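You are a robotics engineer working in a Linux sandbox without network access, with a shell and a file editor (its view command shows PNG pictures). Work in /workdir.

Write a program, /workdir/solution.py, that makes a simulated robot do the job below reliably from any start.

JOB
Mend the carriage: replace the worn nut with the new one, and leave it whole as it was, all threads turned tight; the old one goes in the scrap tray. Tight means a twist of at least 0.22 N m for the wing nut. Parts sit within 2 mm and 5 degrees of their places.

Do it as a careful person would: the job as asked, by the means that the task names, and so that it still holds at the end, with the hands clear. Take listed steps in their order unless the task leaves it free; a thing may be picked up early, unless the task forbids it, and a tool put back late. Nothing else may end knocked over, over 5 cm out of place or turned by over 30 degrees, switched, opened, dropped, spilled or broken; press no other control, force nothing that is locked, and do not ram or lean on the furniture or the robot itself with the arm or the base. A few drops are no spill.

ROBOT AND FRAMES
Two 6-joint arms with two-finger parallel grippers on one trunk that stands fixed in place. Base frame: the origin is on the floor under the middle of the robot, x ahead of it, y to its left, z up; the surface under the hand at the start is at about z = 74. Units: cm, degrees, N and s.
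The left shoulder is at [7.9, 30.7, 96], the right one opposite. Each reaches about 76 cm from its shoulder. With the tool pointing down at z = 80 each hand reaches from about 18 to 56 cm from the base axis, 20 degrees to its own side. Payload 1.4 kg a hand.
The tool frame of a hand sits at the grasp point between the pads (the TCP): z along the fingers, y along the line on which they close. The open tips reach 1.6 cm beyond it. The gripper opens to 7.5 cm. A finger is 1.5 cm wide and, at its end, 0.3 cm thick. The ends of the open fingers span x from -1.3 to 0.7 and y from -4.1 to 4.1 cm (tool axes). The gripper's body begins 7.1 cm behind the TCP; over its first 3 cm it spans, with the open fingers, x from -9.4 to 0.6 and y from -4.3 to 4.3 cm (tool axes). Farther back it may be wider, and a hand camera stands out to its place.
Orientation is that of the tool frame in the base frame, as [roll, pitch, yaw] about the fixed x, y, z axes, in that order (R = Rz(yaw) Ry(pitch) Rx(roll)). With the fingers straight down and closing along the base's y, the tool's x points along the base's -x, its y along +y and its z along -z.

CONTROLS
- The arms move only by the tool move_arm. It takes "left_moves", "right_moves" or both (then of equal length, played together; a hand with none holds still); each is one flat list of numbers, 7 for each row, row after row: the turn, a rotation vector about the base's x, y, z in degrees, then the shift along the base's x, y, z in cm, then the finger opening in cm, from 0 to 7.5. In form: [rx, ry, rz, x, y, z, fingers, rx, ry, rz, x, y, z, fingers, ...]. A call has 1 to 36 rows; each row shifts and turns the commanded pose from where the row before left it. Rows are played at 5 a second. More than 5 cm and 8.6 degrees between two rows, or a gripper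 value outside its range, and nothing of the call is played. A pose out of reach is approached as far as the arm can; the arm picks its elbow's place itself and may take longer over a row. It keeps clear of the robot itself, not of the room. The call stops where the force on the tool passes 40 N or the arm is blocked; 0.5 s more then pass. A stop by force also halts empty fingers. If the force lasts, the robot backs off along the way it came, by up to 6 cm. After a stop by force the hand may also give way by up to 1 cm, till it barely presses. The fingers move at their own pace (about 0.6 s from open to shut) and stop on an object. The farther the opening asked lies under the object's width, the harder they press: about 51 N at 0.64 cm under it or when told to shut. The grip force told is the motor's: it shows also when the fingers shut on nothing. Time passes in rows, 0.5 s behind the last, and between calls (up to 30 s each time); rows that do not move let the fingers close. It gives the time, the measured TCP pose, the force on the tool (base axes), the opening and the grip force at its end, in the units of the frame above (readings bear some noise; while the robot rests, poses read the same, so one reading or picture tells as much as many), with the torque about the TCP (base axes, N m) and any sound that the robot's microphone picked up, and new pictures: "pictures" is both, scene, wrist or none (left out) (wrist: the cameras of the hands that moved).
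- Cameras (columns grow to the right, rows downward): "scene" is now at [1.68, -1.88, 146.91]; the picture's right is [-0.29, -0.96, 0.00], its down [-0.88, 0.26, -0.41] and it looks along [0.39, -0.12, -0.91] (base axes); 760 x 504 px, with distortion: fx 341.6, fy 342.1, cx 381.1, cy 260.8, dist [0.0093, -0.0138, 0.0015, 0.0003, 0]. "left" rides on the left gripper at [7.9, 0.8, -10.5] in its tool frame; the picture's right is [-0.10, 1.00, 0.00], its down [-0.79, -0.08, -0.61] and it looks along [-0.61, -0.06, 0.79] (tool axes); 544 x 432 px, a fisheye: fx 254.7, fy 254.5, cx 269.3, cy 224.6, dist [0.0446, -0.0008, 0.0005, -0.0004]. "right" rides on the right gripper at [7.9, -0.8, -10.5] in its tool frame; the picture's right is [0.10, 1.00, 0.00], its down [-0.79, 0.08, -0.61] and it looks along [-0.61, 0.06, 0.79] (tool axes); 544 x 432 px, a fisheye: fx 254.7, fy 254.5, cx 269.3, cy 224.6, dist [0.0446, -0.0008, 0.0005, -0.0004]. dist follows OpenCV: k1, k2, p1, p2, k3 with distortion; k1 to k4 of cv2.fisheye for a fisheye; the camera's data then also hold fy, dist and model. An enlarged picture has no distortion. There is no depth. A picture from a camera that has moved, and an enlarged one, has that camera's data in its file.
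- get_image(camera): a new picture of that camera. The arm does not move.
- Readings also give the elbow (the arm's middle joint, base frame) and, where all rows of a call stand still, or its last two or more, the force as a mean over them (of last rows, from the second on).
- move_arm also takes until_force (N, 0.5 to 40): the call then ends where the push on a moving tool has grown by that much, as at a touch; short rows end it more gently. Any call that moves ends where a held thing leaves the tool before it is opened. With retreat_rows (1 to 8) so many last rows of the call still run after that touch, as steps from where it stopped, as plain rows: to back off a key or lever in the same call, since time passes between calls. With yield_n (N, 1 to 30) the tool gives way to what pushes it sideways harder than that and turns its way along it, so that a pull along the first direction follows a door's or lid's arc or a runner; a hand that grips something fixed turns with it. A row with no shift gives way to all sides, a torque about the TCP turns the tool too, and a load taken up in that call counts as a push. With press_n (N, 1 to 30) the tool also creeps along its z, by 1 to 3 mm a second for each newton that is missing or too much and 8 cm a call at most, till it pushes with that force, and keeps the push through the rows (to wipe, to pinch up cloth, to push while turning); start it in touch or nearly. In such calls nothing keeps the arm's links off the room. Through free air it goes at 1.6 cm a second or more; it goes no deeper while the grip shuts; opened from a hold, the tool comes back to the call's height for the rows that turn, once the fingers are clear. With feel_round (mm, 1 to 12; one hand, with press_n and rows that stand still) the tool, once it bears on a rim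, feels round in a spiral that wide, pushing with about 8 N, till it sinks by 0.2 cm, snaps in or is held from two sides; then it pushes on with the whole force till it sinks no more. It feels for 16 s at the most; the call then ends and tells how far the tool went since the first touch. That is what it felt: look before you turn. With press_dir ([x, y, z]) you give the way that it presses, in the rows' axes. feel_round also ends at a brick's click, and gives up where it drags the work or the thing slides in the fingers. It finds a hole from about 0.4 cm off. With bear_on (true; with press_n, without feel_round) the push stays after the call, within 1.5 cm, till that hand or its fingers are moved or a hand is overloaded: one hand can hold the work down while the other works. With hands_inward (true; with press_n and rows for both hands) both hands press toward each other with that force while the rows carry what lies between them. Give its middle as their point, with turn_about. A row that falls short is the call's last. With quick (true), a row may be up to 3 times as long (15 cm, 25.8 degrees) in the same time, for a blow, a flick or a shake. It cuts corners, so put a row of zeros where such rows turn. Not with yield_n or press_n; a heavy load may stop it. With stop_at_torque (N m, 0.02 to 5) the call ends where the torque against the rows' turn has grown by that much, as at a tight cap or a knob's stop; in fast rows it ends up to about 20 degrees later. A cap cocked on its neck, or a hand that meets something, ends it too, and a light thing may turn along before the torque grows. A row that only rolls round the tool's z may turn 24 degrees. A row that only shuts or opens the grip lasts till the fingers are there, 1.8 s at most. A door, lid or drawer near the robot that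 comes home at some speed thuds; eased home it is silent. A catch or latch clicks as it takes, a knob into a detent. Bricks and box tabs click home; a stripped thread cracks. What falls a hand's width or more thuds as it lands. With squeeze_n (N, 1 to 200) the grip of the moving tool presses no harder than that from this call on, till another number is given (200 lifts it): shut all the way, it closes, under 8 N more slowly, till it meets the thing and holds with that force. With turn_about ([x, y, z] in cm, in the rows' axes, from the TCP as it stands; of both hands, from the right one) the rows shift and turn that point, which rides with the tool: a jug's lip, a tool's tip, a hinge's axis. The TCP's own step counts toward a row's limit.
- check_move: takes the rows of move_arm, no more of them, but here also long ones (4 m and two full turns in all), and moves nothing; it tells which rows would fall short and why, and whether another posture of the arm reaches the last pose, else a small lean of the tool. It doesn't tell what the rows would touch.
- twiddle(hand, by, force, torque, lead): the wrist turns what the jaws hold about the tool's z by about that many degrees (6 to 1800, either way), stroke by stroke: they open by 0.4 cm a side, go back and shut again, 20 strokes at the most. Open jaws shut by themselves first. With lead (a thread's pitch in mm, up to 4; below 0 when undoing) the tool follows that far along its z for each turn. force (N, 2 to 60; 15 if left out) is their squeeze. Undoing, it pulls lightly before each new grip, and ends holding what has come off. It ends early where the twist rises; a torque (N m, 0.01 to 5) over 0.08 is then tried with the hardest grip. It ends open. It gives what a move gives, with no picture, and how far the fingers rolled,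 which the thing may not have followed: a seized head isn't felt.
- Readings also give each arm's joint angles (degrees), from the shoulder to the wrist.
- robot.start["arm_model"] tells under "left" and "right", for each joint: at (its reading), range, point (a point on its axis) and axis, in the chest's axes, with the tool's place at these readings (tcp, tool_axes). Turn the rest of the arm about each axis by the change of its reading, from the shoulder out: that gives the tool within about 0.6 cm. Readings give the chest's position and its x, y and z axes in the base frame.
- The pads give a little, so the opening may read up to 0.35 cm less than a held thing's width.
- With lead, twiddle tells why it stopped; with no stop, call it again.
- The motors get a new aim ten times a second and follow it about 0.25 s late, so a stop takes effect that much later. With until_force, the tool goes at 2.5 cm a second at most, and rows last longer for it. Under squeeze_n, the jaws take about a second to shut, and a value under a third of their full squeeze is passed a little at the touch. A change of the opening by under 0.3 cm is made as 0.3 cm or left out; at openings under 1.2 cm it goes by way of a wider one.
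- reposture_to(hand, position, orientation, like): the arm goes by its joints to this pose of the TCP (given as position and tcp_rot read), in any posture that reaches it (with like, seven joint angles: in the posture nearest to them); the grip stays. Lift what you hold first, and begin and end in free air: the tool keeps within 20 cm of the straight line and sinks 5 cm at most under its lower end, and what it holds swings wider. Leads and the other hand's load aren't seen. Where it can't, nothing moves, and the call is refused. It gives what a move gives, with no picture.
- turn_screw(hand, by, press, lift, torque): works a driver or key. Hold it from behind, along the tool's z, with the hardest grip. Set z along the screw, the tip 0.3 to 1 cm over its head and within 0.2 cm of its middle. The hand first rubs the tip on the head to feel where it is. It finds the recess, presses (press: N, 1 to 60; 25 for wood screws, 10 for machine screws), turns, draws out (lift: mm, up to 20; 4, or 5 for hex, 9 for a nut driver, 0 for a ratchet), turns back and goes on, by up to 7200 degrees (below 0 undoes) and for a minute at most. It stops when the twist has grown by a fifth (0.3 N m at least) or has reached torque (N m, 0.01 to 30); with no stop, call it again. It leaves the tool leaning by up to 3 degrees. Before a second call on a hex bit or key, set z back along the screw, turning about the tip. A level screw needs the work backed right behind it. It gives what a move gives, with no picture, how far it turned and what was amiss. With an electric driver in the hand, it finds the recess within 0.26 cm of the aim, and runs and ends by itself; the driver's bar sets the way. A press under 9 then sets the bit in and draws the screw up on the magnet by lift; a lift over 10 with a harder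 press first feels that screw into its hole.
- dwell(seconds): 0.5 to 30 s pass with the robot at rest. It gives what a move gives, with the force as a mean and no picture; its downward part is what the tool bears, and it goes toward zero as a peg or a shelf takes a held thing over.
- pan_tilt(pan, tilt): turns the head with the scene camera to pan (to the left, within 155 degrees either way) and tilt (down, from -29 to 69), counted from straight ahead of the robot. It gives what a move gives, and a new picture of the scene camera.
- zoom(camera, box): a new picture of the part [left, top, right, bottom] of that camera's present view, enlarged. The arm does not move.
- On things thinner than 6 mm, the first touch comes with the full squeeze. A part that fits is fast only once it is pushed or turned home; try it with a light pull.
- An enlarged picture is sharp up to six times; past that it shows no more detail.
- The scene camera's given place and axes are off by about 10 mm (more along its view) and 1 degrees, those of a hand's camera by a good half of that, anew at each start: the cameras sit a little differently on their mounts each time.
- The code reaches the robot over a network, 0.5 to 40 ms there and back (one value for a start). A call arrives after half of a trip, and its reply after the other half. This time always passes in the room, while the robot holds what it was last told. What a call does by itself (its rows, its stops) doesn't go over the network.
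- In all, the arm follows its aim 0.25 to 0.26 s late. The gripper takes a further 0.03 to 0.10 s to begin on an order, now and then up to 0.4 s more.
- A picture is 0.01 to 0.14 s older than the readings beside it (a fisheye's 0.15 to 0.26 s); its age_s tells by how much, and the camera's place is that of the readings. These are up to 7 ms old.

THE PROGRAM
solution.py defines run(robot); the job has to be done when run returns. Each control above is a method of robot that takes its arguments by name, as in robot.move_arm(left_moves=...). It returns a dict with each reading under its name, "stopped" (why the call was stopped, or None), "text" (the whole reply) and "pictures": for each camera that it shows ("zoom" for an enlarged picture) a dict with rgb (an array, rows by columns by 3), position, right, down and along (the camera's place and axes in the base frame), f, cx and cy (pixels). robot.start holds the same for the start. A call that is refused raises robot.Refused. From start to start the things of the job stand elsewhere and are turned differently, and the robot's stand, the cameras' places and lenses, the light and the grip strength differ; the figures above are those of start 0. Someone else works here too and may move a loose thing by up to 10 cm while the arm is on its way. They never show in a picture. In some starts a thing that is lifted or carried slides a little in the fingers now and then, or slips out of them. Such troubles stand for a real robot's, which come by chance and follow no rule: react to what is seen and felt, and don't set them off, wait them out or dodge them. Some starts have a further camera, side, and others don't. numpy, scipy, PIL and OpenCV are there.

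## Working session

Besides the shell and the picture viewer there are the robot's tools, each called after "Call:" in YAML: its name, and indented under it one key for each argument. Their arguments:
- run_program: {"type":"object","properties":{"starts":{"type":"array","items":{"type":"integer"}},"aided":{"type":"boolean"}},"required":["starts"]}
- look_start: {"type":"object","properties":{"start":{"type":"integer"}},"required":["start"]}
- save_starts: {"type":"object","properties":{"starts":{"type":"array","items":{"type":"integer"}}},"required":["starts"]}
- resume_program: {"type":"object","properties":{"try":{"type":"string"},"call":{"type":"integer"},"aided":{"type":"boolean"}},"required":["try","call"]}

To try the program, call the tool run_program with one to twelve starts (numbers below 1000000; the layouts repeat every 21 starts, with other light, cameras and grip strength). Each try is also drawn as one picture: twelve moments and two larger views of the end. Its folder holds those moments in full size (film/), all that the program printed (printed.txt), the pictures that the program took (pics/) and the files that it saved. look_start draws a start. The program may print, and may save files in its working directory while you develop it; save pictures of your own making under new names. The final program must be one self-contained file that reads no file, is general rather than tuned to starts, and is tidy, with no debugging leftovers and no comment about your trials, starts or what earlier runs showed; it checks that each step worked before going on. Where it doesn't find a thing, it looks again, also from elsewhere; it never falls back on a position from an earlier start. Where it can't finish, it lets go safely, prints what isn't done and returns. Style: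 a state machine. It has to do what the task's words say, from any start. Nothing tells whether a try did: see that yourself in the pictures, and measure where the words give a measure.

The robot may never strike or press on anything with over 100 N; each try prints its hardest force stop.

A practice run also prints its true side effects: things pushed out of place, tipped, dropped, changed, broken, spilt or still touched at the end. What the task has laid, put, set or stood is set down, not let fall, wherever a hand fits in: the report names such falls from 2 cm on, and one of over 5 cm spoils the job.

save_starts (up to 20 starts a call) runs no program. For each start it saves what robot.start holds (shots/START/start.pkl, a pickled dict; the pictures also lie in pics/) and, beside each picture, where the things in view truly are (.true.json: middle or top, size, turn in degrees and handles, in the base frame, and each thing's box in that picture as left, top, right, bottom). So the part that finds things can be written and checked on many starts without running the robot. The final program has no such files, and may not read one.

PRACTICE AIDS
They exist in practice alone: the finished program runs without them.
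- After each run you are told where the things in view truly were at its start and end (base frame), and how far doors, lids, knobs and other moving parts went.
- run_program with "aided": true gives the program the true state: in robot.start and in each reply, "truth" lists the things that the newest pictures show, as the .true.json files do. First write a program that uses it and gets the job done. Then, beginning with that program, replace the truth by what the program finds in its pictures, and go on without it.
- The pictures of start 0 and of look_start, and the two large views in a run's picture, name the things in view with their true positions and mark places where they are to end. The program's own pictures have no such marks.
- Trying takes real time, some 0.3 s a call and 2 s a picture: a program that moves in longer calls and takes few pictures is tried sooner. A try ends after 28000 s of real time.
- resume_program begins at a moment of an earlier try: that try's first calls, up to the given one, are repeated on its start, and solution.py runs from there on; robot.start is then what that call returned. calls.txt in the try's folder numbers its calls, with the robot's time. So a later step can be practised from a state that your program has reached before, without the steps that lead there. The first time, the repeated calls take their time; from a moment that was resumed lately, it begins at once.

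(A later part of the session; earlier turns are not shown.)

```bash
cd /workdir/dev && cat p7_states.py dbg.py tail.py build.py x2.py ed.py
```

```text
# ---------------------------------------------------------------- turning a wing nut

HUB_WIDTH = 1.7
STROKE_SQUEEZE = 30
WINDOWS = {97.5: 0, 105: .4, 180: 2.5}      # spans of yaw for quarter or half turns, and their worth
TIGHT = .48         # N m; the margin over the job's 0.22 covers the friction in the reading


class Turner:
    """Turns a wing nut on its stud, stroke by stroke, within the yaws that an arm can reach."""

    def __init__(self, handler, wing):
        self.handler, self.bench, self.wing = handler, handler.bench, wing
        options = []
        for arm, lean in product(handler.arms, (18, 24, 30, 36)):
            costs = handler.costs(arm, wing, self.bench.seat(wing), lean, hover=1.8)
            for (i, low), (j, high) in product(enumerate(YAWS), repeat=2):
                if high - low in WINDOWS and costs[i:j + 1].max() < 10:
                    score = WINDOWS[high - low] - costs[i:j + 1].mean() - costs[i:j + 1].max() / 2
                    options.append((score, arm, lean, low, high))
        if not options:
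            raise Setback('a wing nut is out of reach')
        _, self.arm, self.lean, self.low, self.high = max(options, key=lambda option: option[0])
        self.yaw, self.lag, self.by_tips = (self.low + self.high) / 2, np.zeros(6), True
        dwindow(self)  # DEV

    @property
    def height(self):
        return self.bench.height(self.wing)

    def poses(self, end, step):
        """Tool poses round the stud, up to this yaw."""
        M = shift(z=self.height) @ self.bench.seat(self.wing)
        yaws = np.linspace(self.yaw, end, int(abs(end - self.yaw) / step) + 2)[1:]
        self.yaw = end
        return [self.wing.grasp(M, yaw, self.lean, 0 if self.by_tips else .35) for yaw in yaws]

    def look(self):
        for _ in range(3):
            if self.bench.see_on_stud(self.arm, self.wing):
                return
            self.arm.grip(self.arm.opening)
            self.bench.see_carriage(self.arm)
        self.wing.lost = True
        raise Setback('a wing nut is not seen on its stud')

    def approach(self):
        """Bring the open fingers down round the wing nut."""
        self.handler.travel(self.arm, shift(z=HOVER) @ self.poses(self.yaw, 1)[0], self.wing.opening)
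        self.bench.see_carriage(self.arm)
        self.bench.see_plate_again(self.arm)
        self.look()
        self.arm.glide(self.poses(self.yaw, 1)[0])

    def grip(self, way, squeeze):
        """Swing the open fingers back as far as they can take the wing tips or, in a narrow window, the hub."""
        arm, wing = self.arm, self.wing
        period = 180 if self.high - self.low >= 180 else 90
        start = self.low if way > 0 else self.high
        for _ in range(3):
            yaw = start + way * ((way * (heading(wing.pose) - start) + 4) % period - 4)
            self.by_tips = abs(wrap(heading(wing.pose) - yaw, 180)) < 45
            if abs(yaw - self.yaw) > 6:
                poses = self.poses(yaw, 14)
                arm.follow(poses + poses[-1:], arm.lasting_lag, swing=17, quick=True)
            self.look()
            if abs(wrap(heading(wing.pose) - self.yaw, 90)) < 6:
                break
        for _ in range(4):
            self.by_tips = abs(wrap(heading(wing.pose) - self.yaw, 180)) < 45
            H = self.poses(self.yaw + wrap(heading(wing.pose) - self.yaw, 90), 90)[0]
            arm.settle(H, .15, .2, 4)
            self.lag = arm.lasting_lag
            if self.handler.close_on(arm, wing.shape.grip_width if self.by_tips else HUB_WIDTH, squeeze):
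                dstroke(self)  # DEV
                return
            print('   regrip', DR[0].n, arm.width, arm.miss(H)[3:])  # DEV
            arm.grip(wing.opening)
            self.look()
        raise Setback('the grip on a wing nut missed')

    def turn_to(self, yaw, press=0., torque=TIGHT):
        """Turn the gripped wing nut, unless the twist grows by this torque first."""
        before = self.yaw
        try:
            self.arm.follow(self.poses(yaw, 7.6), self.lag - DOWN * press, stop_at_torque=torque)
        except Setback:
            self.yaw, self.lag = yaw_of(self.arm.hand), np.zeros(6)
        self.wing.lay(shift(z=(self.yaw - before) * PITCH / 360) @ spin(self.wing.pose, self.yaw - before))

    def comes_off(self):
        """Pull lightly; the hand goes back down if the thread still holds."""
        arm, before, lag = self.arm, self.arm.hand, self.arm.lag
        self.wing.ride(arm)
        resting = self.wing.pose
        arm.lift(2.3)
        rise = arm.hand[2, 3] - before[2, 3]
        dtug(arm, before)  # DEV
        if rise > 1.1 or rise > .5 and self.bench.see_held(arm) and self.wing.pose[2, 3] > resting[2, 3] + .35:
            return True
        self.wing.lay(resting)
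        arm.follow([shift(z=z) @ before for z in (1.8, 1.2, .6, .2, 0)], lag)
        return False

    def undo(self):
        """Turn the wing nut off its stud; it ends in the hand."""
        arm = self.arm
        self.approach()
        turning = False
        for _ in range(45):
            seated, nearly_off = self.height < .1, self.height > THREAD - .17
            self.grip(1, FULL_SQUEEZE if seated else STROKE_SQUEEZE)
            off = nearly_off and not turning and self.comes_off()
            if not off:
                self.turn_to(self.high, .25 * nearly_off, 2 * TIGHT if seated else TIGHT)
                turning = self.yaw == self.high
                off = nearly_off and self.by_tips and self.comes_off()
            if off:
                arm.grip(0, squeeze_n=FULL_SQUEEZE)
                return self.handler.lift_clear(arm)
            arm.grip(self.wing.opening)
        raise Setback('a wing nut does not come off')

    def is_tight(self):
        """Turn on in small steps until the twist rises."""
        twists = [self.arm.torque[2]]
        while self.yaw > self.low and twists[-1] < TIGHT and len(twists) < 45:
            self.turn_to(max(self.low, self.yaw - (4 if twists[-1] > .12 else 7)), torque=2 * TIGHT)
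            twists.append(self.arm.torque[2])
        dtwists(self, twists)  # DEV
        return twists[-1] >= TIGHT

    def do_up(self):
        """Run the wing nut down its stud and tighten it; False if it binds or does not take the thread."""
        arm, wing = self.arm, self.wing
        self.approach()
        expected = self.height
        while self.height < expected + 4 * PITCH:
            self.grip(-1, FULL_SQUEEZE if self.height < .2 else STROKE_SQUEEZE)
            start, free = self.yaw, (self.height - .03) / PITCH * 360
            if free > 10:
                self.turn_to(max(self.low, self.yaw - free), .35 * (self.height > THREAD - .15))
            tight = self.is_tight()
            arm.grip(wing.opening)
            expected -= max(start - self.yaw, 30) * PITCH / 360
            if tight:
                self.look()
                break
        arm.lift(HOVER)
        return tight and self.height < .3


# ---------------------------------------------------------------- the job

class Job(Handler):
    """Each state does one step, checks it and names the next one."""

    def __init__(self, robot):
        super().__init__(robot)
        self.tight = [False, False]

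    def survey(self):
        bench = self.bench
        for arm in self.arms:
            for count, lookout in enumerate(LOOKOUTS):
                if count >= 3 and arm.calibrations >= 2 and arm.sightings >= 2:
                    break
                view = self.look_out(arm, *lookout)
                arm.calibrate()
                if arm.sightings and bench.see_carriage(arm) or bench.spot_carriage(arm, view):
                    bench.map(arm, view)
                    for thing in (bench.new, bench.tray):
                        if thing.lost:
                            bench.spot(arm, thing, view)
            if not (arm.calibrations and arm.sightings):
                raise Setback('the carriage was not found')
        for thing in (bench.new, bench.tray):
            if thing.lost:
                self.find(thing)
        return 'take_off_wing_nuts'

    def take_off_wing_nuts(self):
        for wing in self.bench.wings:
            if self.bench.is_over_seat(wing):
                turner = Turner(self, wing)
                turner.undo()
                self.set_aside(turner.arm)
        return 'take_off_plate'

    def take_off_plate(self):
        bench = self.bench
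        bench.cover(False)
        if bench.is_over_seat(bench.plate):
            self.park(bench.plate, bench.plate.pose[:3, 3])
        return 'scrap_worn_nut'

    def scrap_worn_nut(self):
        bench = self.bench
        if not bench.is_scrapped():
            before = bench.tray.pose
            plan = self.fetch(bench.worn, before @ shift(z=TRAY_FLOOR), True)
            self.bring(plan.arm, plan.goal, 4)
            if not bench.see_again(plan.arm, bench.tray):
                bench.tray.lost = True
                raise Setback('the scrap tray is not where it was')
            self.set_down(plan.arm, bench.tray.pose @ inv(before) @ plan.goal)
            if not bench.is_scrapped():
                raise Setback('the worn nut is not seen in the scrap tray')
        return 'seat_new_nut'

    def put_on_seat(self, thing):
        bench = self.bench
        if not bench.is_seated(thing):
            plan = self.fetch(thing, bench.seat(thing), False)
            self.insert(plan.arm, plan.goal)
            if not (bench.see_near_seat(plan.arm, thing, 1.) and bench.is_seated(thing)):
                raise Setback(f'the {thing.name} does not sit in its place')

    def seat_new_nut(self):
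        self.put_on_seat(self.bench.new)
        return 'put_on_plate'

    def put_on_plate(self):
        self.put_on_seat(self.bench.plate)
        self.bench.cover(True)
        return 'put_on_wing_nuts'

    def put_on_wing_nuts(self):
        bench = self.bench
        for i, wing in enumerate(bench.wings):
            if not bench.is_over_seat(wing):
                plan = self.fetch(wing, shift(z=THREAD) @ bench.seat(wing), True)
                self.insert(plan.arm, shift(z=-THREAD) @ plan.goal)
            if not self.tight[i]:
                dstate(self, 'put_on_wing_nuts')  # DEV
                turner = Turner(self, wing)
                self.tight[i] = turner.do_up()
                if not self.tight[i]:
                    turner.undo()
                    raise Setback('a wing nut did not run down its stud')
        return 'check_scrap_tray'

    def check_scrap_tray(self):
        bench = self.bench
        arm = self.look_at(bench.worn)
        for thing in (bench.tray, bench.worn):
            if not bench.see_again(arm, thing):
                self.find(thing)
        return 'clear_hands' if bench.is_scrapped() else 'scrap_worn_nut'

    def clear_hands(self):
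        for arm in self.arms:
            self.withdraw(arm)
        return 'done'

    def recover(self):
        """After a setback: get the hands clear, find what is lost, and put down what they still hold."""
        bench = self.bench
        for arm in self.arms:
            if arm.load:
                try:
                    self.lift_clear(arm)
                    continue
                except Setback as trouble:
                    print(f'recover: {trouble}')
            if not arm.withdrawn:
                self.let_go(arm)
        for thing in bench.things:
            if thing.lost and thing.pose is not None:
                self.find(thing)
        for arm in self.arms:
            if arm.load:
                self.set_aside(arm)

    def give_up(self, state):
        """Let go safely, and say which steps are left."""
        for step, arm in product((self.let_go, self.withdraw), self.arms):
            try:
                step(arm)
            except (Setback, arm.robot.Refused) as trouble:
                print(f'give_up: {trouble}')
        print('Not done:', ', '.join(STEPS[STEPS.index(state):]).replace('_', ' '))


STEPS = ['survey', 'take_off_wing_nuts', 'take_off_plate', 'scrap_worn_nut', 'seat_new_nut', 'put_on_plate',
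         'put_on_wing_nuts', 'check_scrap_tray', 'clear_hands']
MOST_SETBACKS = 12


def run(robot):
    job, state, setbacks, shaken = Job(robot), 'survey', 0, False
    job, state = dresume(job, state)  # DEV
    while state != 'done' and setbacks < MOST_SETBACKS:
        try:
            if shaken:
                job.recover()
                shaken = False
            dstate(job, state)  # DEV
            state = getattr(job, state)()
        except (Setback, robot.Refused) as trouble:
            print(f'{state}: {trouble}')
            setbacks, shaken = setbacks + 1, True
            dsetback(job, setbacks)  # DEV
    if state != 'done':
        job.give_up(state)
    dextra(job)  # DEV


import pickle, time, os, traceback, sys
from PIL import Image
np.set_printoptions(precision=2, suppress=True, linewidth=190)
SIGHTS=[];RESUME=None;DR=[None]
class Rec:
    def __init__(s,robot):
        s.r=robot;s.start=robot.start;s.Refused=robot.Refused;s.log=[];s.n=0;s.last=robot.start;s.truth={};s.npic=0;s.base=0
        s.keep('start',{},robot.start)
    def keep(s,name,kw,r):
        c=dict(r);c['pictures']={k:{a:b for a,b in p.items() if a!='rgb'} for k,p in (r.get('pictures') or {}).items()}
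        s.log.append((name,kw,c));s.t=r.get('time_s',getattr(s,'__dict__').get('t',0))
        if r.get('truth'): s.truth=r['truth']
        for l in r['text'].split('\n'):
            if name=='move_arm' and not l.startswith(('left','right','chest','head','time','truth')): log('   #',s.n,l[:200])
    def __getattr__(s,name):
        def call(**kw):
            r=getattr(s.r,name)(**kw);s.n+=1;s.keep(name,kw,r);return r
        return call
    def save(s):
        pickle.dump(s.log,open('log.pkl','wb'));pickle.dump(SIGHTS,open('sights.pkl','wb'))
def dtruth(name,near=None):
    T=[t for t in DR[0].truth if t['name']==name and 'centre' in t] if DR[0] else []
    if near is not None: T=sorted(T,key=lambda t:norm(np.array(t['centre'][:2])-near[:2,3]))[:1]
    return [(t['centre'],t['yaw'],t['tilt']) for t in T]
def dp(M): return f"{M[:3,3]} h{heading(M):.1f} t{tilt(M):.1f}"
def dsight(bench,arm,thing,guesses,offsets,doubt,view,best):
    if not DR[0]: return
    n=DR[0].n
    SIGHTS.append(dict(n=n,side=arm.side,thing=bench.things.index(thing),guesses=guesses,offsets=offsets,doubt=doubt,hand=arm.hand,mount=arm.mount,width=arm.width,
        poses=[None if t.lost else t.pose for t in bench.things],bare=cshape(bench),M=best and best.M,count=best and best.count,share=best and best.share,held=thing.holder is not None))
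    if not best.count: log(f'  [{n}] {thing.name}: nothing');return
    W=arm.camera@best.M;C=bench.carriage.pose
    if thing is bench.carriage and C is not None:
        d=untwist(inv(C)@W)
        if best.share<.85 or norm(d[3:])>.25 or best.count<45: log(f'  [{n}] {arm.side[0]} carriage {best.count} {best.share:.2f} off {d}')
    else: log(f"  [{n}] {arm.side[0]} {thing.name} {best.count} {best.share:.2f} {dp(W if C is None else inv(C)@W)}",f"held, slid {untwist(inv(thing.pose)@W)}" if thing.holder else '',dtruth(thing.name,W))
def cshape(b):
    sh=b.carriage.shape
    return True if sh is BARE_CARRIAGE else False if sh is WHOLE_CARRIAGE else sh.edges.keywords['plate']
def setshape(b,c): b.carriage.shape=BARE_CARRIAGE if c is True else WHOLE_CARRIAGE if c is False else replace(BARE_CARRIAGE,edges=partial(whole_carriage_edges,plate=c))
def dplan(thing,plan): log('PLAN',thing.name,plan and (round(float(plan.cost),2),plan.arm.side,plan.lean,round(plan.yaw),dp(plan.goal)))
def dwindow(w): log('WINDOW',w.arm.side,w.lean,w.low,w.high)
def dstroke(t): log(f"    grip yaw {t.yaw:.0f} {'tips' if t.by_tips else 'hub'} w {t.arm.width} h {t.height:.3f} lag {t.lag[3:]} t {DR[0].t}")
def dtug(arm,before): log(f'    [{DR[0].n}] tug {arm.hand[2,3]-before[2,3]:.2f} F',arm.reply[arm.side+'_wrist_force'])
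def dtwists(t,tw): log('    twists',round(t.yaw),t.arm.width,' '.join(f'{x*100:.0f}' for x in tw))
def dinsert(bench,arm,thing,goal): log(f'  [{DR[0].n}] INSERT',thing.name,untwist(inv(goal)@thing.pose),'lag',(arm.reading-arm.aim)[:3,3],'F',arm.reply[arm.side+'_wrist_force'],dtruth(thing.name,thing.pose))
MAXSET=[12]
def dsetback(job,n):
    log('  TB',' < '.join(f.name for f in traceback.extract_tb(sys.exc_info()[2])[::-1]));print('  at call',DR[0].n)
    if n>=MAXSET[0]: raise SystemError('stop')
def log(*a):
    with open('detail.txt','a') as f: _print(*a,file=f)
_print=print
def print(*a): log(*a);_print(*a)
def dstate(job,state):
    r=DR[0];log('STATE',state,'call',r.n+getattr(r,'base',0),'t',r.t,'cpu',round(time.process_time()))
    b=job.bench
    D=dict(state=state,arms=[{k:v for k,v in a.__dict__.items() if k not in('robot','chain','lens','load','reply')} for a in job.arms],things=[(t.rest,t.lost) for t in b.things],
        job={k:v for k,v in job.__dict__.items() if k not in('arms','bench')},maps=(b.free,b.white,b.leaflet),bare=cshape(b),start=r.start)
    pickle.dump(D,open(f'state_{r.n+getattr(r,"base",0)}.pkl','wb'))
def dresume(job,state):
    if not RESUME: return job,state
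    D=DR[0].D
    for a,d in zip(job.arms,D['arms']): a.__dict__.update(d)
    b=job.bench;job.__dict__.update(D['job'])
    for t,(rest,lost) in zip(b.things,D['things']): t.rest,t.lost=rest,lost
    b.free,b.white,b.leaflet=D['maps']
    setshape(b,D['bare'])
    return job,D['state']
def dextra(job): pass


_run=run
def run(robot):
    r=DR[0]=Rec(robot)
    if RESUME:
        r.D=pickle.load(open(f'/workdir/runs/{RESUME[0]}/state_{RESUME[1]}.pkl','rb'));r.start=r.D['start'];r.base=RESUME[1]
    try: _run(r)
    except SystemError: print('STOPPED')
    except Exception: print(traceback.format_exc()[-900:])
    finally: r.save()
import sys,re
parts=''.join(open(f'/workdir/dev/{p}.py').read() for p in('p1_geom','p2_vision','p3_models','p4_arm','p5_bench','p6_job','p7_states'))
if sys.argv[1:2]==['final']:
    out=''.join(l for l in parts.splitlines(True) if '# DEV' not in l)
else:
    out=parts+open('/workdir/dev/dbg.py').read()
    for a in sys.argv[1:]:
        if a.endswith('.py'): out+=open('/workdir/dev/'+a).read()
        else: r,n=a.split(':');out+=f'RESUME=({r!r},{n})\n'
    out+=open('/workdir/dev/tail.py').read()
open('/workdir/solution.py','w').write(out);compile(out,'solution.py','exec')
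MAXSET[0]=4
def sub(f,a,b,n=1):
    s=open(f).read();assert s.count(a)>=1,(f,a);open(f,'w').write(s.replace(a,b) if n==0 else s.replace(a,b,n))
def between(f,a,b,new):
    s=open(f).read();i=s.index(a);j=s.index(b,i) if b else len(s);open(f,'w').write(s[:i]+new+s[j:])
```

```bash
cd /workdir/dev && cat t10.py t4.py t5.py lib.py s.sh t1.py t9.py; ls /workdir/runs | tail -30; ls /workdir/shots
```

```text
exec(open('t4.py').read().split("if __name__")[0])
for arg in sys.argv[1:]:
    run,n=arg.split(':');b,a,t,s,v,log=rebuild(run,int(n))
    C=b.carriage.pose
    for name,guesses,off,doubt in [
      ('old',[C@shift(z=z)@turn(z=g) for z in(0,-1,1) for g in(0,-4,4)],lattice(.4,3.2,3.2),spread(3,3,5,1,1,1)),
      ('3d',[C@turn(z=g) for g in(0,-4,4)],lattice(.4,3.2,3.2,2.4),spread(3,3,5,1,1,1)),
      ('3d tilt',[C@turn(x,y,z) for x in(0,-3,3) for y in (0,-3,3) for z in(0,-4,4)],lattice(.5,3,3,2),spread(3,3,5,1,1,1))]:
        t0=time.time();b.sight(a,t,guesses,off,doubt,v);m=LAST[0]
        print(arg,name,m.count,round(m.share,2),untwist(inv(C)@a.camera@m.M),round(time.time()-t0,2))
# t4.py RUN:n[:k] ...  redo sightings offline with the current code and show overlays
exec(open('lib.py').read())
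import sys
LOGS={}
def rebuild(run,n,k=-1):
    if run not in LOGS: LOGS[run]=(getlog(run),pickle.load(open(f'/workdir/runs/{run}/sights.pkl','rb')))
    log,S=LOGS[run];s=[s for s in S if s['n']==n][k]
    a=Arm(Fake(log),s['side']);a.hand,a.mount,a.width=s['hand'],s['mount'],s['width']
    b=Bench();setshape(b,s['bare'])
    for t,p in zip(b.things,s['poses']):
        if p is not None: t.lay(p)
    t=b.things[s['thing']]
    if s['held']: t.holder,t.offset,a.load=a,inv(a.hand)@t.rest,t
    v=View(pic(log[n][2]['pictures']['zoom']));a.zoom=lambda *x:v
    return b,a,t,s,v,log
LAST=[None]
def dsight(bench,arm,thing,guesses,offsets,doubt,view,best): LAST[0]=best
def label(im,text): cv2.putText(im,text,(5,20),0,.6,(255,255,0),2);return im
if __name__=='__main__':
    ims=[]
    for arg in sys.argv[1:]:
        run,*n=arg.split(':');b,a,t,s,v,log=rebuild(run,*map(int,n))
        b.sight(a,t,s['guesses'],s['offsets'],s['doubt'],v);m=LAST[0]
        ims.append(label(overlay(m) if hasattr(m,'debug') else v.rgb.astype(np.uint8),f'{arg} {m and m.count} {m and m.share:.2f}'))
    sheet(ims,3)
exec(open('t4.py').read().split("if __name__")[0])
ims=[]
for arg in sys.argv[1:]:
    run,*n=arg.split(':');b,a,t,s,v,log=rebuild(run,*map(int,n))
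    t0=time.time()
    if t.holder:
        t.ride(a);b.see_held(a)
    else: b.sight(a,t,s['guesses'],s['offsets'],s['doubt'],v)
    m=LAST[0];print(arg,m.count,round(m.share,2),dp(a.camera@m.M),round(time.time()-t0,2))
    ims.append(label(overlay(m) if hasattr(m,'debug') else v.rgb.astype(np.uint8),f'{arg} {m and m.count} {m and m.share:.2f}'))
sheet(ims,3)
import json,os,glob
for _f in ('p1_geom','p2_vision','p3_models','p4_arm','p5_bench','p6_job','p7_states','dbg'):
    exec(open(os.path.dirname(os.path.abspath(__file__))+'/'+_f+'.py').read())
def load(f):
    d=json.load(open(f.replace('.png','.json')));d['rgb']=np.array(Image.open(f).convert('RGB'))
    v=View(d);v.T=pose(d['position'],rot(rotvec(np.c_[d['right'],d['down'],d['along']])));return v
def plane(v,M,A,u,w,eu,ew,k=100,grid=.5):
    us=np.arange(eu[0],eu[1],1/k);ws=np.arange(ew[1],ew[0],-1/k)
    X=np.array(A)+us[None,:,None]*np.array(u)+ws[:,None,None]*np.array(w)
    im=np.clip(v.colours(v.project(carry(M,X))),0,255).astype(np.uint8)
    if grid:
        for i,x in enumerate(us):
            if abs(wrap(x,grid))<.5/k: im[::4,i]=(0,255,0) if abs(x)>1e-3 else (255,255,0)
        for i,x in enumerate(ws):
            if abs(wrap(x,grid))<.5/k: im[i,::4]=(0,255,0) if abs(x)>1e-3 else (255,255,0)
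    return im
def overlay(m,k=1):
    v,P,good=m.debug;im=cv2.resize(v.rgb.astype(np.uint8),None,fx=k,fy=k,interpolation=cv2.INTER_CUBIC)
    for u,g in zip(v.project(carry(m.M,P)),good): cv2.circle(im,tuple(((u+.5)*k-.5).round().astype(int)),1,(0,255,0) if g else (255,0,255),-1)
    return im
def sheet(ims,cols,name='/workdir/pics/m.png'):
    h=max(i.shape[0] for i in ims);w=max(i.shape[1] for i in ims);W=np.zeros((h*((len(ims)+cols-1)//cols),w*cols,3),np.uint8)
    for k,i in enumerate(ims): W[k//cols*h:k//cols*h+i.shape[0],k%cols*w:k%cols*w+i.shape[1]]=i
    Image.fromarray(W).save(name)
def getlog(run):
    d=glob.glob('/workdir/runs/'+run)[0]
    log=pickle.load(open(d+'/log.pkl','rb'))
    fs=sorted(f for f in glob.glob(d+'/pics/*.png') if not os.path.basename(f).startswith('000'))
    for k,p in log[0][2]['pictures'].items():
        f=f'{d}/pics/000_{k}.png'
        if os.path.exists(f): p['file']=f
    need=sum(len(r['pictures']) for n,kw,r in log[1:]);fs=fs[len(fs)-need:]
    for n,kw,r in log[1:]:
        for k,p in sorted(r['pictures'].items()):
            f=fs.pop(0);assert f.endswith(k+'.png'),(f,k);p['file']=f
    return log
def pic(p): return dict(p,rgb=np.array(Image.open(p['file']).convert('RGB')))
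class Fake:
    def __init__(s,log): s.start=dict(log[0][2],pictures={k:pic(p) for k,p in log[0][2]['pictures'].items()})
print=_print
#!/bin/bash
# s.sh RUN from to : detail lines between call numbers
awk -v a=$2 -v b=$3 '{if(match($0,/\[[0-9]+\]/)){n=substr($0,RSTART+1,RLENGTH-2)+0} if(n>=a&&n<=b)print}' ../runs/$1/detail.txt | grep -v "^ *File\|^    [a-z]*[_.(= ].*(\|Traceback\|^ *[~^]\|^$\|run_path" | cut -c1-${4:-170}
exec(open('lib.py').read())
import sys
log=getlog(sys.argv[1]);ns=[int(a) for a in sys.argv[2:]]
ims=[]
for n in ns:
    p=list(log[n][2]['pictures'].values())[0];im=pic(p)['rgb'].copy();cv2.putText(im,str(n),(5,20),0,.7,(255,255,0),2);ims.append(im)
sheet(ims,3)
# t9.py RUN a b : true places of loose things over calls (only changes)
exec(open('lib.py').read())
import sys
log=pickle.load(open(f'../runs/{sys.argv[1]}/log.pkl','rb'));a,b=int(sys.argv[2]),int(sys.argv[3]);seen=[]
for i,(n,kw,r) in enumerate(log):
    for t in r.get('truth') or []:
        if 'centre' not in t or not r['pictures'] or (len(sys.argv)>4 and sys.argv[4] not in t['name']): continue
        c=np.array(t['centre'])
        if not any(m==t['name'] and norm(c-d)<.6 for m,d in seen):
            seen.append((t['name'],c))
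            if a<=i<=b: print(i,t['name'],c,t['yaw'],t['tilt'])
025_start17
025_start18
025_start19
025_start2
025_start3
025_start5
025_start7
026_start17
027_start17
028_start10
028_start11
028_start17
028_start18
028_start4
028_start6
028_start8
028_start9
029_start17
030_start105
030_start106
030_start107
030_start108
030_start11
030_start110
030_start114
030_start117
030_start118
030_start119
030_start120
030_start17
0
1
10
11
12
13
14
15
16
17
18
19
2
3
4
5
6
7
8
9
```

```bash
cd /workdir/runs; for d in 030_*; do echo "== $d"; awk '/STATE take_off_wing/{exit} {print}' $d/detail.txt | cut -c1-170; done
```

```text
== 030_start105
STATE survey call 0 t 0.0 cpu 0
  [6] l carriage 136 0.81 [47.76 -5.81 71.52] h-0.1 t2.6  []
  [7] l new nut 106 0.96 [13.84  8.06 -0.09] h18.4 t2.2  [([62.6, -0.2, 76.0], -75.0, 0)]
  [8] l scrap tray 91 0.89 [  2.68 -36.45  -0.38] h-4.0 t2.1  [([51.0, -44.0, 75.4], -93.0, 0)]
  [13] l carriage 111 0.76 off [-0.81 -1.9  -0.02  0.02 -0.36 -0.23]
  [18] l carriage 18 1.00 off [ -0.04   0.68 -10.69   1.11   0.05  -0.1 ]
  [19] carriage: nothing
  [20] l carriage 62 0.53 off [  0.67   0.87  -1.61  -4.11 -26.24   0.21]
  [21] carriage: nothing
  [27] r carriage 114 0.86 off [ 0.31 -2.58 -3.81  1.74 -2.24  0.77]
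  [32] r carriage 124 0.92 off [ 0.44  0.45  0.08  0.8  -0.11  0.03]
  [37] r carriage 56 1.00 off [-0.03  0.49  0.34 -0.24  0.07 -0.12]
== 030_start106
STATE survey call 0 t 0.0 cpu 1
  [6] l carriage 35 0.15 [52.26 38.94 69.2 ] h-31.2 t1.4  []
  [7] l carriage 69 0.39 [ 45.89 -32.75  72.06] h1.2 t3.6  []
  [12] l carriage 72 0.40 [ 43.67 -25.15  75.29] h0.9 t4.7  []
  [17] l carriage 34 0.41 [ 42.   -18.38  77.22] h-6.8 t1.1  []
  [22] l carriage 19 0.13 [48.08 35.25 74.57] h-17.0 t1.2  []
  [27] l carriage 35 0.15 [52.   37.94 69.02] h-30.1 t1.8  []
  [28] l carriage 28 0.29 [71.68 15.   75.81] h-75.6 t0.7  []
  [29] l carriage 1 0.01 [74.78 37.66 74.08] h-90.1 t0.0  []
  [30] l carriage 68 0.41 [52.95 52.62 76.67] h81.4 t3.6  []
  [35] l carriage 13 0.14 [51.58 56.53 78.09] h-67.6 t1.2  []
  [36] l carriage 115 0.71 [46.93 -4.6  74.2 ] h4.2 t3.5  []
  [41] l carriage 184 0.98 [47.85 -6.21 72.69] h2.2 t3.5  []
  [42] l scrap tray 88 0.90 [  2.68 -36.72  -0.31] h-4.0 t1.6  [([51.0, -44.0, 75.4], -93.0, 0)]
  [47] l carriage 41 1.00 off [ 0.52 -0.09 -0.69  0.25  0.87 -0.12]
  [48] l new nut 105 0.96 [ 1.65 38.73 -0.08] h72.4 t0.6  [([50.1, 30.9, 76.0], -16.0, 0)]
  [54] r carriage 116 1.00 off [-2.09  1.3  -2.27  0.16 -2.86 -0.69]
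  [64] r carriage 76 1.00 off [ 0.13  0.6   0.09 -0.27  0.18  0.02]
== 030_start107
STATE survey call 0 t 0.0 cpu 1
  [6] l carriage 136 0.87 [50.37 -4.72 76.07] h1.6 t5.3  []
  [7] l new nut 49 1.00 [14.75 21.29  0.17] h108.6 t0.1  [([63.4, 18.4, 76.0], -161.0, 0)]
  [8] l scrap tray 96 0.93 [  2.77 -36.73  -0.19] h-4.1 t1.1  [([51.0, -39.0, 75.4], -93.0, 0)]
  [13] l carriage 136 0.91 off [-1.63 -2.96 -0.9   0.81  0.17  0.22]
  [18] carriage: nothing
  [19] l carriage 50 0.49 off [  0.75   0.97   0.87  -2.42 -32.19  -2.27]
  [25] r carriage 103 0.84 off [ 2.31 -0.72 -3.19 -1.73  2.68  0.27]
  [35] r carriage 58 1.00 off [ 0.35  0.72  0.21 -0.31  0.38  0.08]
== 030_start108
STATE survey call 0 t 0.0 cpu 1
  [6] l carriage 31 0.14 [56.29 23.5  70.15] h-52.1 t2.6  []
  [7] l carriage 156 0.93 [48.14 -3.66 74.08] h-0.1 t2.1  []
  [8] l new nut 106 0.97 [ 4.27 23.74  0.07] h118.3 t1.4  [([52.7, 20.8, 76.0], -151.0, 0)]
  [9] l scrap tray 96 0.93 [  2.79 -36.65  -0.23] h-4.0 t1.5  [([51.0, -39.0, 75.4], -93.0, 0)]
  [14] l carriage 121 0.70 off [ 0.54  0.57  0.95 -1.78  3.34  1.86]
  [15] l carriage 64 0.54 off [  0.53  -3.56 -14.94   5.75  12.23   3.61]
  [16] l carriage 50 0.35 off [ -1.14  -9.16 -16.39  17.42   0.83   0.69]
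  [17] l carriage 28 0.17 off [  0.74   0.51 -83.2    6.39  25.99   0.64]
  [22] carriage: nothing
  [23] l carriage 6 0.50 off [-0.21 -0.1  30.11 11.4  17.22  3.25]
  [24] l carriage 16 0.26 off [ -0.46  -0.5  -83.3    8.86  25.07  -2.45]
  [25] l carriage 60 0.58 off [  0.55   0.85  -1.28  -3.74 -27.59   0.65]
  [30] l carriage 177 0.98 off [-0.46  0.36 -0.29  0.07 -0.17  0.18]
  [36] r carriage 116 0.86 off [ 1.85 -2.4   3.1   0.22  2.4   0.54]
  [41] r carriage 166 1.00 off [-0.16  0.49  0.16 -0.23 -0.2  -0.02]
  [46] r carriage 61 1.00 off [ 0.78  0.91  0.13 -0.3   0.55  0.24]
== 030_start11
STATE survey call 0 t 0.0 cpu 0
  [6] l carriage 156 0.83 [52.23 17.6  72.67] h0.6 t1.1  []
  [7] l new nut 62 0.58 [-18.97   3.8   -0.02] h15.2 t0.8  [([34.2, 20.6, 76.0], 153.0, 0)]
  [8] l scrap tray 94 0.90 [  3.46 -36.81  -0.76] h-2.7 t2.4  [([56.0, -19.0, 75.4], -93.0, 0)]
  [13] l carriage 148 1.00 off [-0.67  0.01 -0.11  0.32  0.13  0.25]
  [14] l new nut 97 0.92 [-19.19   3.67  -0.09] h62.1 t0.3  [([34.2, 20.6, 76.0], 153.0, 0)]
  [19] l carriage 65 1.00 off [ 0.09  0.08  0.14 -0.25 -0.08  0.08]
  [25] r carriage 86 0.66 off [ 0.6   0.08 -5.38 -1.09 -3.95  4.15]
  [26] r carriage 31 0.15 off [ -0.57  -0.27   0.92 -16.55  10.66  -2.76]
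  [27] r carriage 60 0.34 off [ -3.    -5.87 -24.59  23.78 -21.2    1.79]
  [28] r carriage 50 0.28 off [ -0.15  -0.23  -7.2   -4.49 -35.58   1.99]
  [33] r carriage 105 0.70 off [-0.48 -2.35 -5.98  1.04 -5.09  3.54]
  [34] r carriage 48 0.20 off [ -0.07   1.55  -7.03 -14.76  10.49  -2.85]
  [35] r carriage 39 0.29 off [ -2.14   0.72 -10.84   1.44 -36.83  -2.95]
  [40] r carriage 47 0.18 off [ -2.65   0.96 -10.17 -15.17   8.08  -3.  ]
  [41] r carriage 42 0.29 off [  1.52   2.17  -7.35  -5.01 -38.44   2.89]
  [46] r carriage 92 0.92 off [ 2.34  0.41 -3.34  1.49 -0.22  0.73]
  [51] r carriage 81 0.94 off [-0.2   0.11  0.08  0.65 -0.28  0.01]
== 030_start110
STATE survey call 0 t 0.0 cpu 1
  [6] l carriage 156 0.97 [47.65  2.75 72.84] h0.8 t0.8  []
  [7] l new nut 110 0.98 [ 3.3  31.12  0.28] h59.8 t2.2  [([51.8, 33.1, 76.0], -32.0, 0)]
  [8] l scrap tray 97 0.92 [  2.71 -36.49  -0.13] h-4.0 t1.7  [([51.0, -34.0, 75.4], -93.0, 0)]
  [13] l carriage 163 1.00 off [-0.08  0.35  0.05  0.35  0.21 -0.05]
  [18] l carriage 47 1.00 off [-0.42  0.58 -0.31 -0.23 -0.25  0.17]
  [24] r carriage 111 0.90 off [ 2.7  -0.96 -3.74  1.15 -0.25  0.27]
  [29] r carriage 146 0.87 off [ 2.25 -1.44  0.7   0.62  0.69  0.05]
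  [34] carriage: nothing
  [35] carriage: nothing
  [36] r carriage 55 0.35 off [  0.81   2.18   0.9   -1.41 -35.69  -1.81]
  [37] r carriage 60 0.42 off [ -0.61   0.55 -92.2   -4.89  51.76   0.56]
== 030_start114
STATE survey call 0 t 0.0 cpu 0
  [6] l carriage 153 0.85 [54.56 14.96 75.41] h1.1 t5.9  []
  [7] l new nut 96 0.92 [-12.57   2.54   0.12] h131.0 t1.2  [([40.8, 19.6, 76.0], 40.0, 0)]
  [8] l scrap tray 80 0.93 [  3.01 -36.33  -0.21] h-3.3 t1.6  [([56.0, -19.0, 75.4], -93.0, 0)]
  [13] l carriage 122 0.99 off [-0.19  0.03 -0.1   0.61  0.6   0.12]
  [18] l carriage 70 1.00 off [ 0.06  0.12  0.1  -0.28 -0.   -0.06]
  [24] r carriage 97 0.73 off [-1.68 -0.08 -4.59 -4.26 -2.22  4.01]
  [29] r carriage 122 0.69 off [ 0.55 -1.41  0.5  -0.54 -2.37  1.46]
  [30] r carriage 51 0.22 off [ -1.94  -1.43  -4.84 -12.19   0.26   0.51]
  [31] r carriage 38 0.25 off [  2.61  -0.72  -0.97   1.23 -34.94  -2.72]
  [36] r carriage 11 0.42 off [ -0.4    0.17 -11.87 -10.11   5.88  -2.47]
  [37] r carriage 40 0.66 off [ -2.82   1.17  -7.7   -4.04 -33.95   1.7 ]
  [42] r carriage 59 0.51 off [-0.04 -0.7  -0.32 -0.32  0.91 -0.06]
  [43] r carriage 74 0.73 off [-0.95  0.7  -1.26 -0.74  1.63 -0.42]
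  [44] r carriage 78 0.74 off [ 0.7   2.46  0.35 -3.71  1.01  2.54]
  [45] r carriage 43 0.30 off [  1.7    0.77  -1.61  -0.58 -31.99  -3.53]
  [50] r carriage 94 0.72 off [ 0.51 -0.69  0.15  0.27 -0.15  0.47]
== 030_start117
STATE survey call 0 t 0.0 cpu 1
  [6] l carriage 158 0.87 [49.08 11.47 74.45] h-1.1 t2.9  []
  [7] l scrap tray 100 0.93 [  2.86 -36.56  -0.35] h-3.3 t1.9  [([51.0, -24.0, 75.4], -93.0, 0)]
  [12] l carriage 159 1.00 off [-0.15  0.03  0.17  0.13  0.35 -0.06]
  [13] l new nut 92 0.87 [-20.17   7.82  -0.05] h94.9 t0.1  [([28.2, 19.8, 76.0], 6.0, 0)]
  [18] l carriage 83 1.00 off [-0.47  0.42 -0.34 -0.25 -0.3   0.02]
  [24] r carriage 111 0.77 off [ 1.24 -3.48  3.3  -0.47  1.82  0.58]
  [29] r carriage 130 0.74 off [-1.43  0.91 -2.37 -2.72 -5.09  2.65]
  [34] r carriage 9 0.19 off [  0.8    1.08 -89.11  -0.14   1.47   0.13]
  [35] r carriage 38 0.17 off [  2.95  -0.29   9.74 -20.95  13.83  -3.66]
  [36] carriage: nothing
  [37] r carriage 85 0.50 off [  5.19   6.56 -92.15   3.08 -31.84  -1.64]
== 030_start118
STATE survey call 0 t 0.0 cpu 0
  [6] l carriage 144 0.90 [47.74  1.16 73.73] h-2.6 t1.3  []
  [7] l new nut 110 0.99 [ 9.79 32.99  0.14] h84.6 t1.1  [([58.4, 35.0, 76.0], -6.0, 0)]
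  [8] l scrap tray 98 0.93 [  3.   -36.87  -0.4 ] h-3.4 t1.1  [([51.0, -34.0, 75.4], -93.0, 0)]
  [13] l carriage 166 1.00 off [ 0.02 -0.54  0.04 -0.3   0.34  0.17]
  [18] l carriage 61 0.51 off [ -2.47   1.35  -2.46  -1.07 -36.21  -2.96]
  [19] l carriage 15 0.20 off [-0.78  0.95 87.19 14.76 31.7  -2.95]
  [25] r carriage 115 0.84 off [ 3.   -0.7   2.59  0.31  2.1   0.12]
  [30] r carriage 121 0.88 off [0.53 0.06 0.22 0.28 0.08 0.15]
  [35] carriage: nothing
  [36] r carriage 44 0.32 off [  0.13   0.52   1.44  -1.57 -34.06  -1.71]
== 030_start119
STATE survey call 0 t 0.0 cpu 0
  [6] l carriage 140 0.88 [48.66  2.48 73.65] h2.6 t0.9  []
  [7] l new nut 107 0.98 [-1.47 23.32  0.13] h113.9 t0.7  [([47.1, 25.3, 76.0], -157.0, 0)]
  [8] l scrap tray 96 0.92 [  2.9  -36.63  -0.28] h-3.7 t1.1  [([51.0, -34.0, 75.4], -93.0, 0)]
  [13] l carriage 141 1.00 off [-0.13  0.37  0.19  0.63  0.29  0.01]
  [18] l carriage 48 1.00 off [ 0.11  0.32 -0.4  -0.3  -0.01 -0.09]
  [24] r carriage 134 0.89 off [ 1.69 -2.37 -4.72  1.07  0.21  1.26]
  [29] r carriage 94 0.92 off [ 0.83 -0.75  0.62  0.5  -0.09 -0.77]
  [34] carriage: nothing
  [35] r carriage 72 0.43 off [ -6.13  -5.03 -93.1   -1.38 -36.31   3.34]
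== 030_start120
STATE survey call 0 t 0.0 cpu 0
  [6] l carriage 156 0.83 [53.49  6.67 73.93] h-3.4 t2.1  []
  [7] l new nut 101 0.95 [-13.59  14.61   0.26] h59.2 t1.3  [([39.9, 21.6, 76.0], 148.0, 0)]
  [8] l scrap tray 96 0.91 [  3.01 -36.45  -0.17] h176.5 t1.4  [([56.0, -29.0, 75.4], -93.0, 0)]
  [13] l carriage 147 1.00 off [ 0.1  -0.24  0.42 -0.27  0.34 -0.2 ]
  [18] l carriage 55 1.00 off [-0.22  0.39  0.1  -0.15 -0.38 -0.07]
  [24] r carriage 102 0.99 off [ 2.76 -0.83 -1.03  1.9   0.49  1.19]
  [29] r carriage 104 0.94 off [ 0.1   0.28  0.09  0.47 -0.06 -0.24]
  [34] r carriage 26 0.23 off [ -1.14  -2.16 -28.77 -11.49  18.11  -4.31]
  [35] r carriage 46 0.43 off [  0.49  -1.04 -90.29   3.19 -38.94  -2.49]
== 030_start17
STATE survey call 0 t 0.0 cpu 1
  [6] l carriage 164 0.88 [53.27 11.44 74.1 ] h1.0 t2.2  []
  [7] l new nut 109 0.98 [-0.48 20.7   0.11] h49.4 t0.9  [([53.1, 32.8, 76.0], 135.0, 0)]
  [8] l scrap tray 82 0.93 [  3.19 -36.92  -0.42] h-3.2 t0.7  [([56.0, -24.0, 75.4], -93.0, 0)]
  [13] l carriage 159 1.00 off [-0.65 -0.08 -0.11  0.32  0.06  0.26]
  [24] r carriage 117 0.86 off [ 0.87  0.96 -0.99 -0.17  0.81 -0.34]
  [29] r carriage 116 0.67 off [ 0.33 -0.68  0.93 -2.36 -3.48  1.35]
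  [30] r carriage 19 0.20 off [-0.01 -0.79 -6.64  1.3  17.79 -3.  ]
  [31] r carriage 92 0.41 off [ -0.78   2.19 -29.21  19.71  24.6   -4.06]
  [32] r carriage 77 0.36 off [ -2.13  -0.89 -36.65  21.45   6.14  -0.31]
  [37] r carriage 5 0.10 off [  0.06   0.23 -90.52  -0.95   3.06  -0.41]
  [38] r carriage 4 0.33 off [  0.19  -0.03 -12.96   2.26  17.53  -3.34]
  [39] carriage: nothing
  [40] r carriage 31 0.31 off [ -2.11   3.4   82.5    1.56 -33.35   0.36]
  [45] r carriage 113 0.97 off [ 0.17 -0.14 -0.04  0.09  0.18  0.51]
```

```bash
cd /workdir/dev && python3 t1.py 030_start106 5 11 16 21 26 34 40 46 53
```

```text
(no output)
```

View /workdir/pics/m.png

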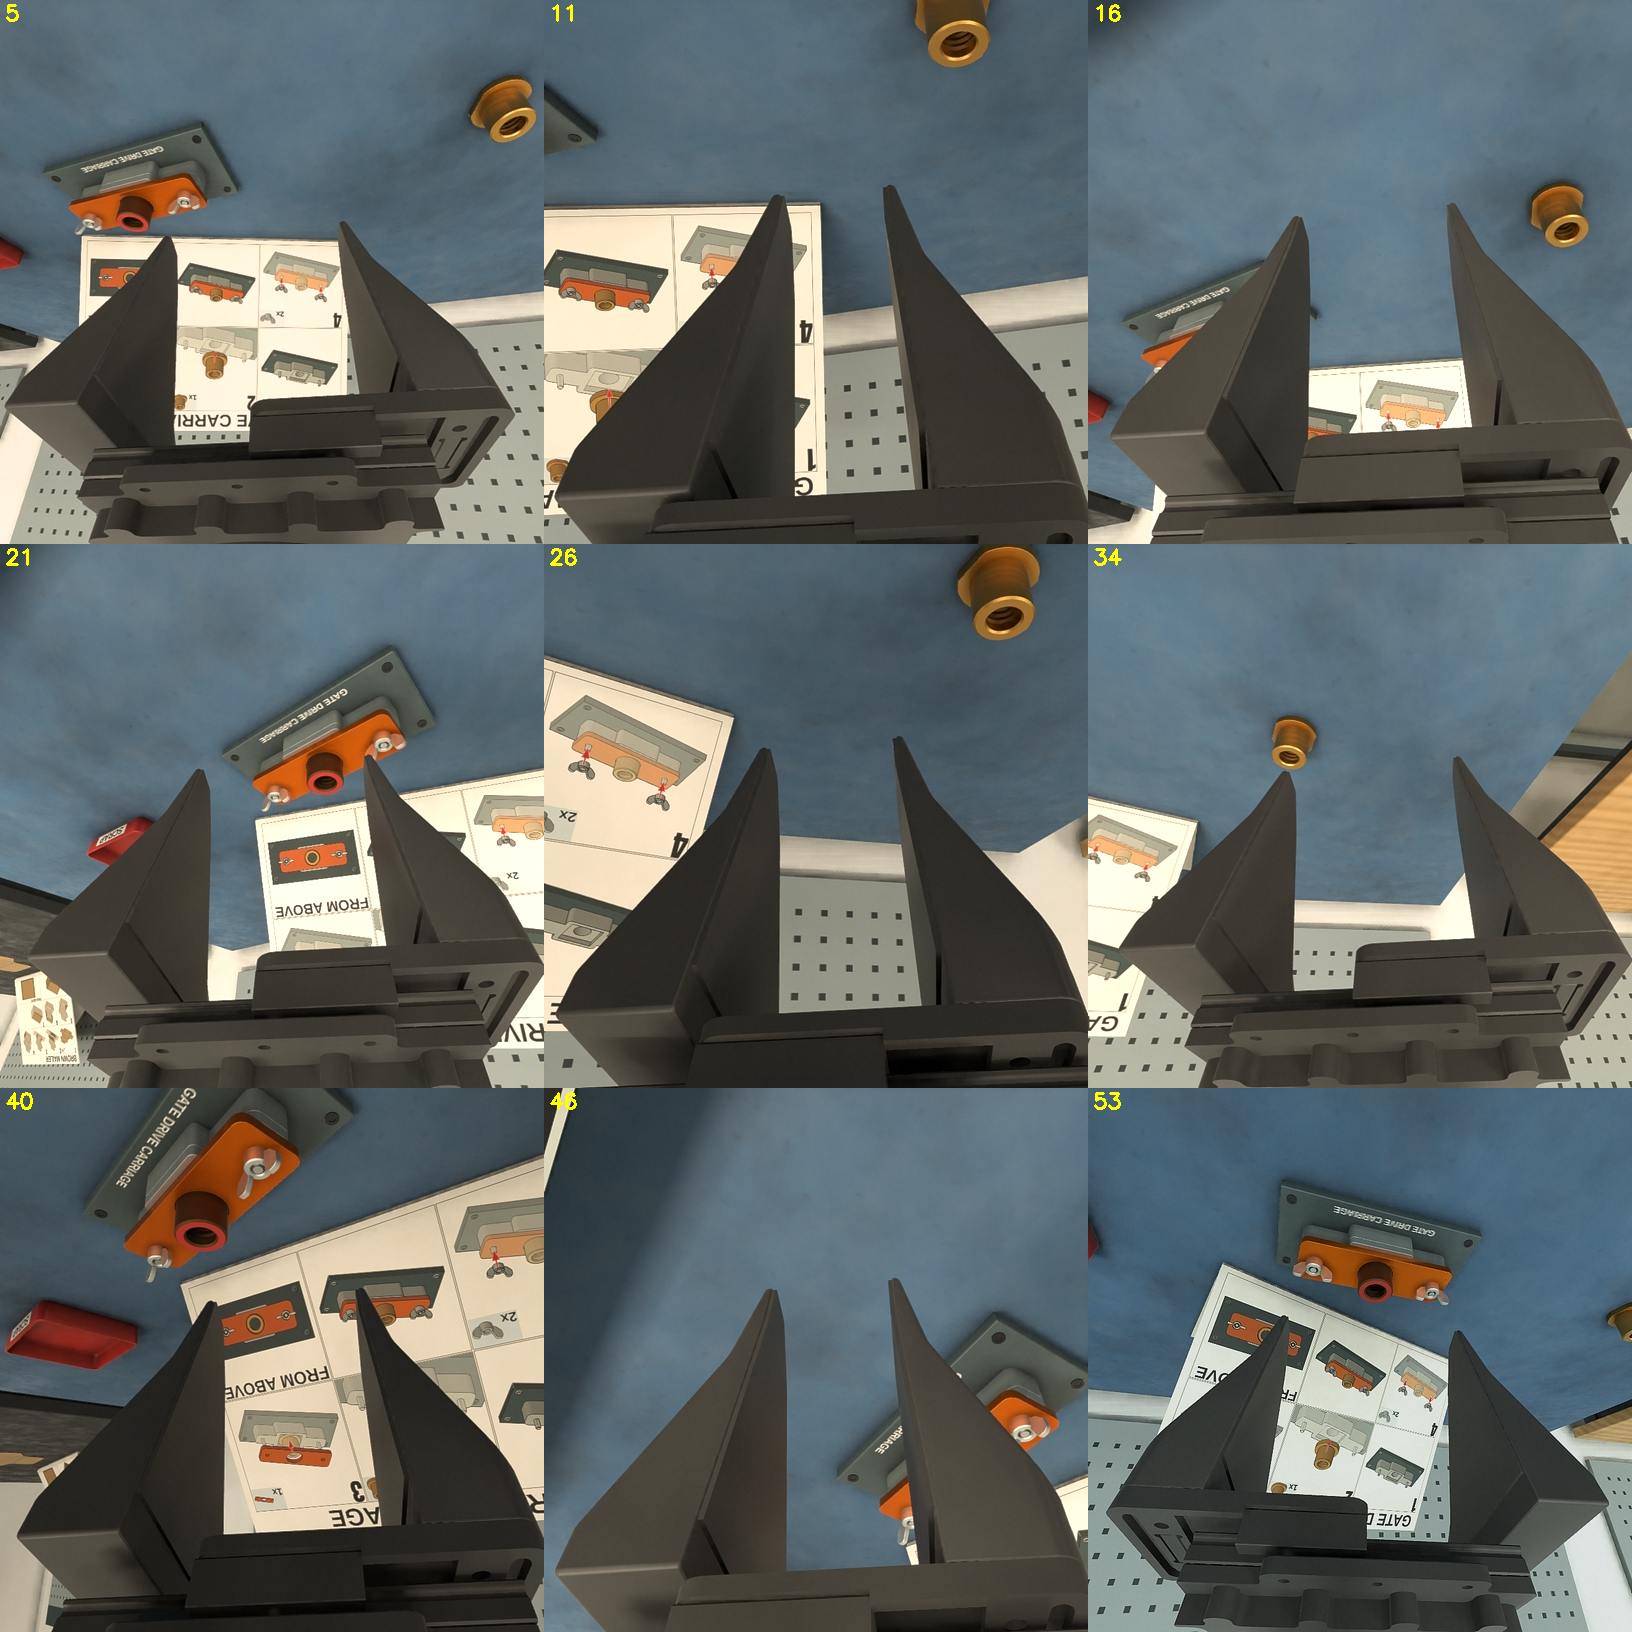

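```bash
cd /workdir/dev && python3 t5.py 030_start105:6 030_start11:6 030_start114:6 030_start117:6 030_start120:6 030_start17:6 030_start105:27 030_start118:25 030_start110:29
```

```text
030_start105:6 136 0.81 [47.76 -5.81 71.52] h-0.1 t2.6 0.86Traceback (most recent call last):
  File "/workdir/dev/t5.py", line 4, in <module>
    run,*n=arg.split(':');b,a,t,s,v,log=rebuild(run,*map(int,n))
                                        ~~~~~~~^^^^^^^^^^^^^^^^^
  File "<string>", line 6, in rebuild
  File "<string>", line 35, in getlog
AssertionError: ('/workdir/runs/030_start11/pics/1102_zoom.png', 'left')
```

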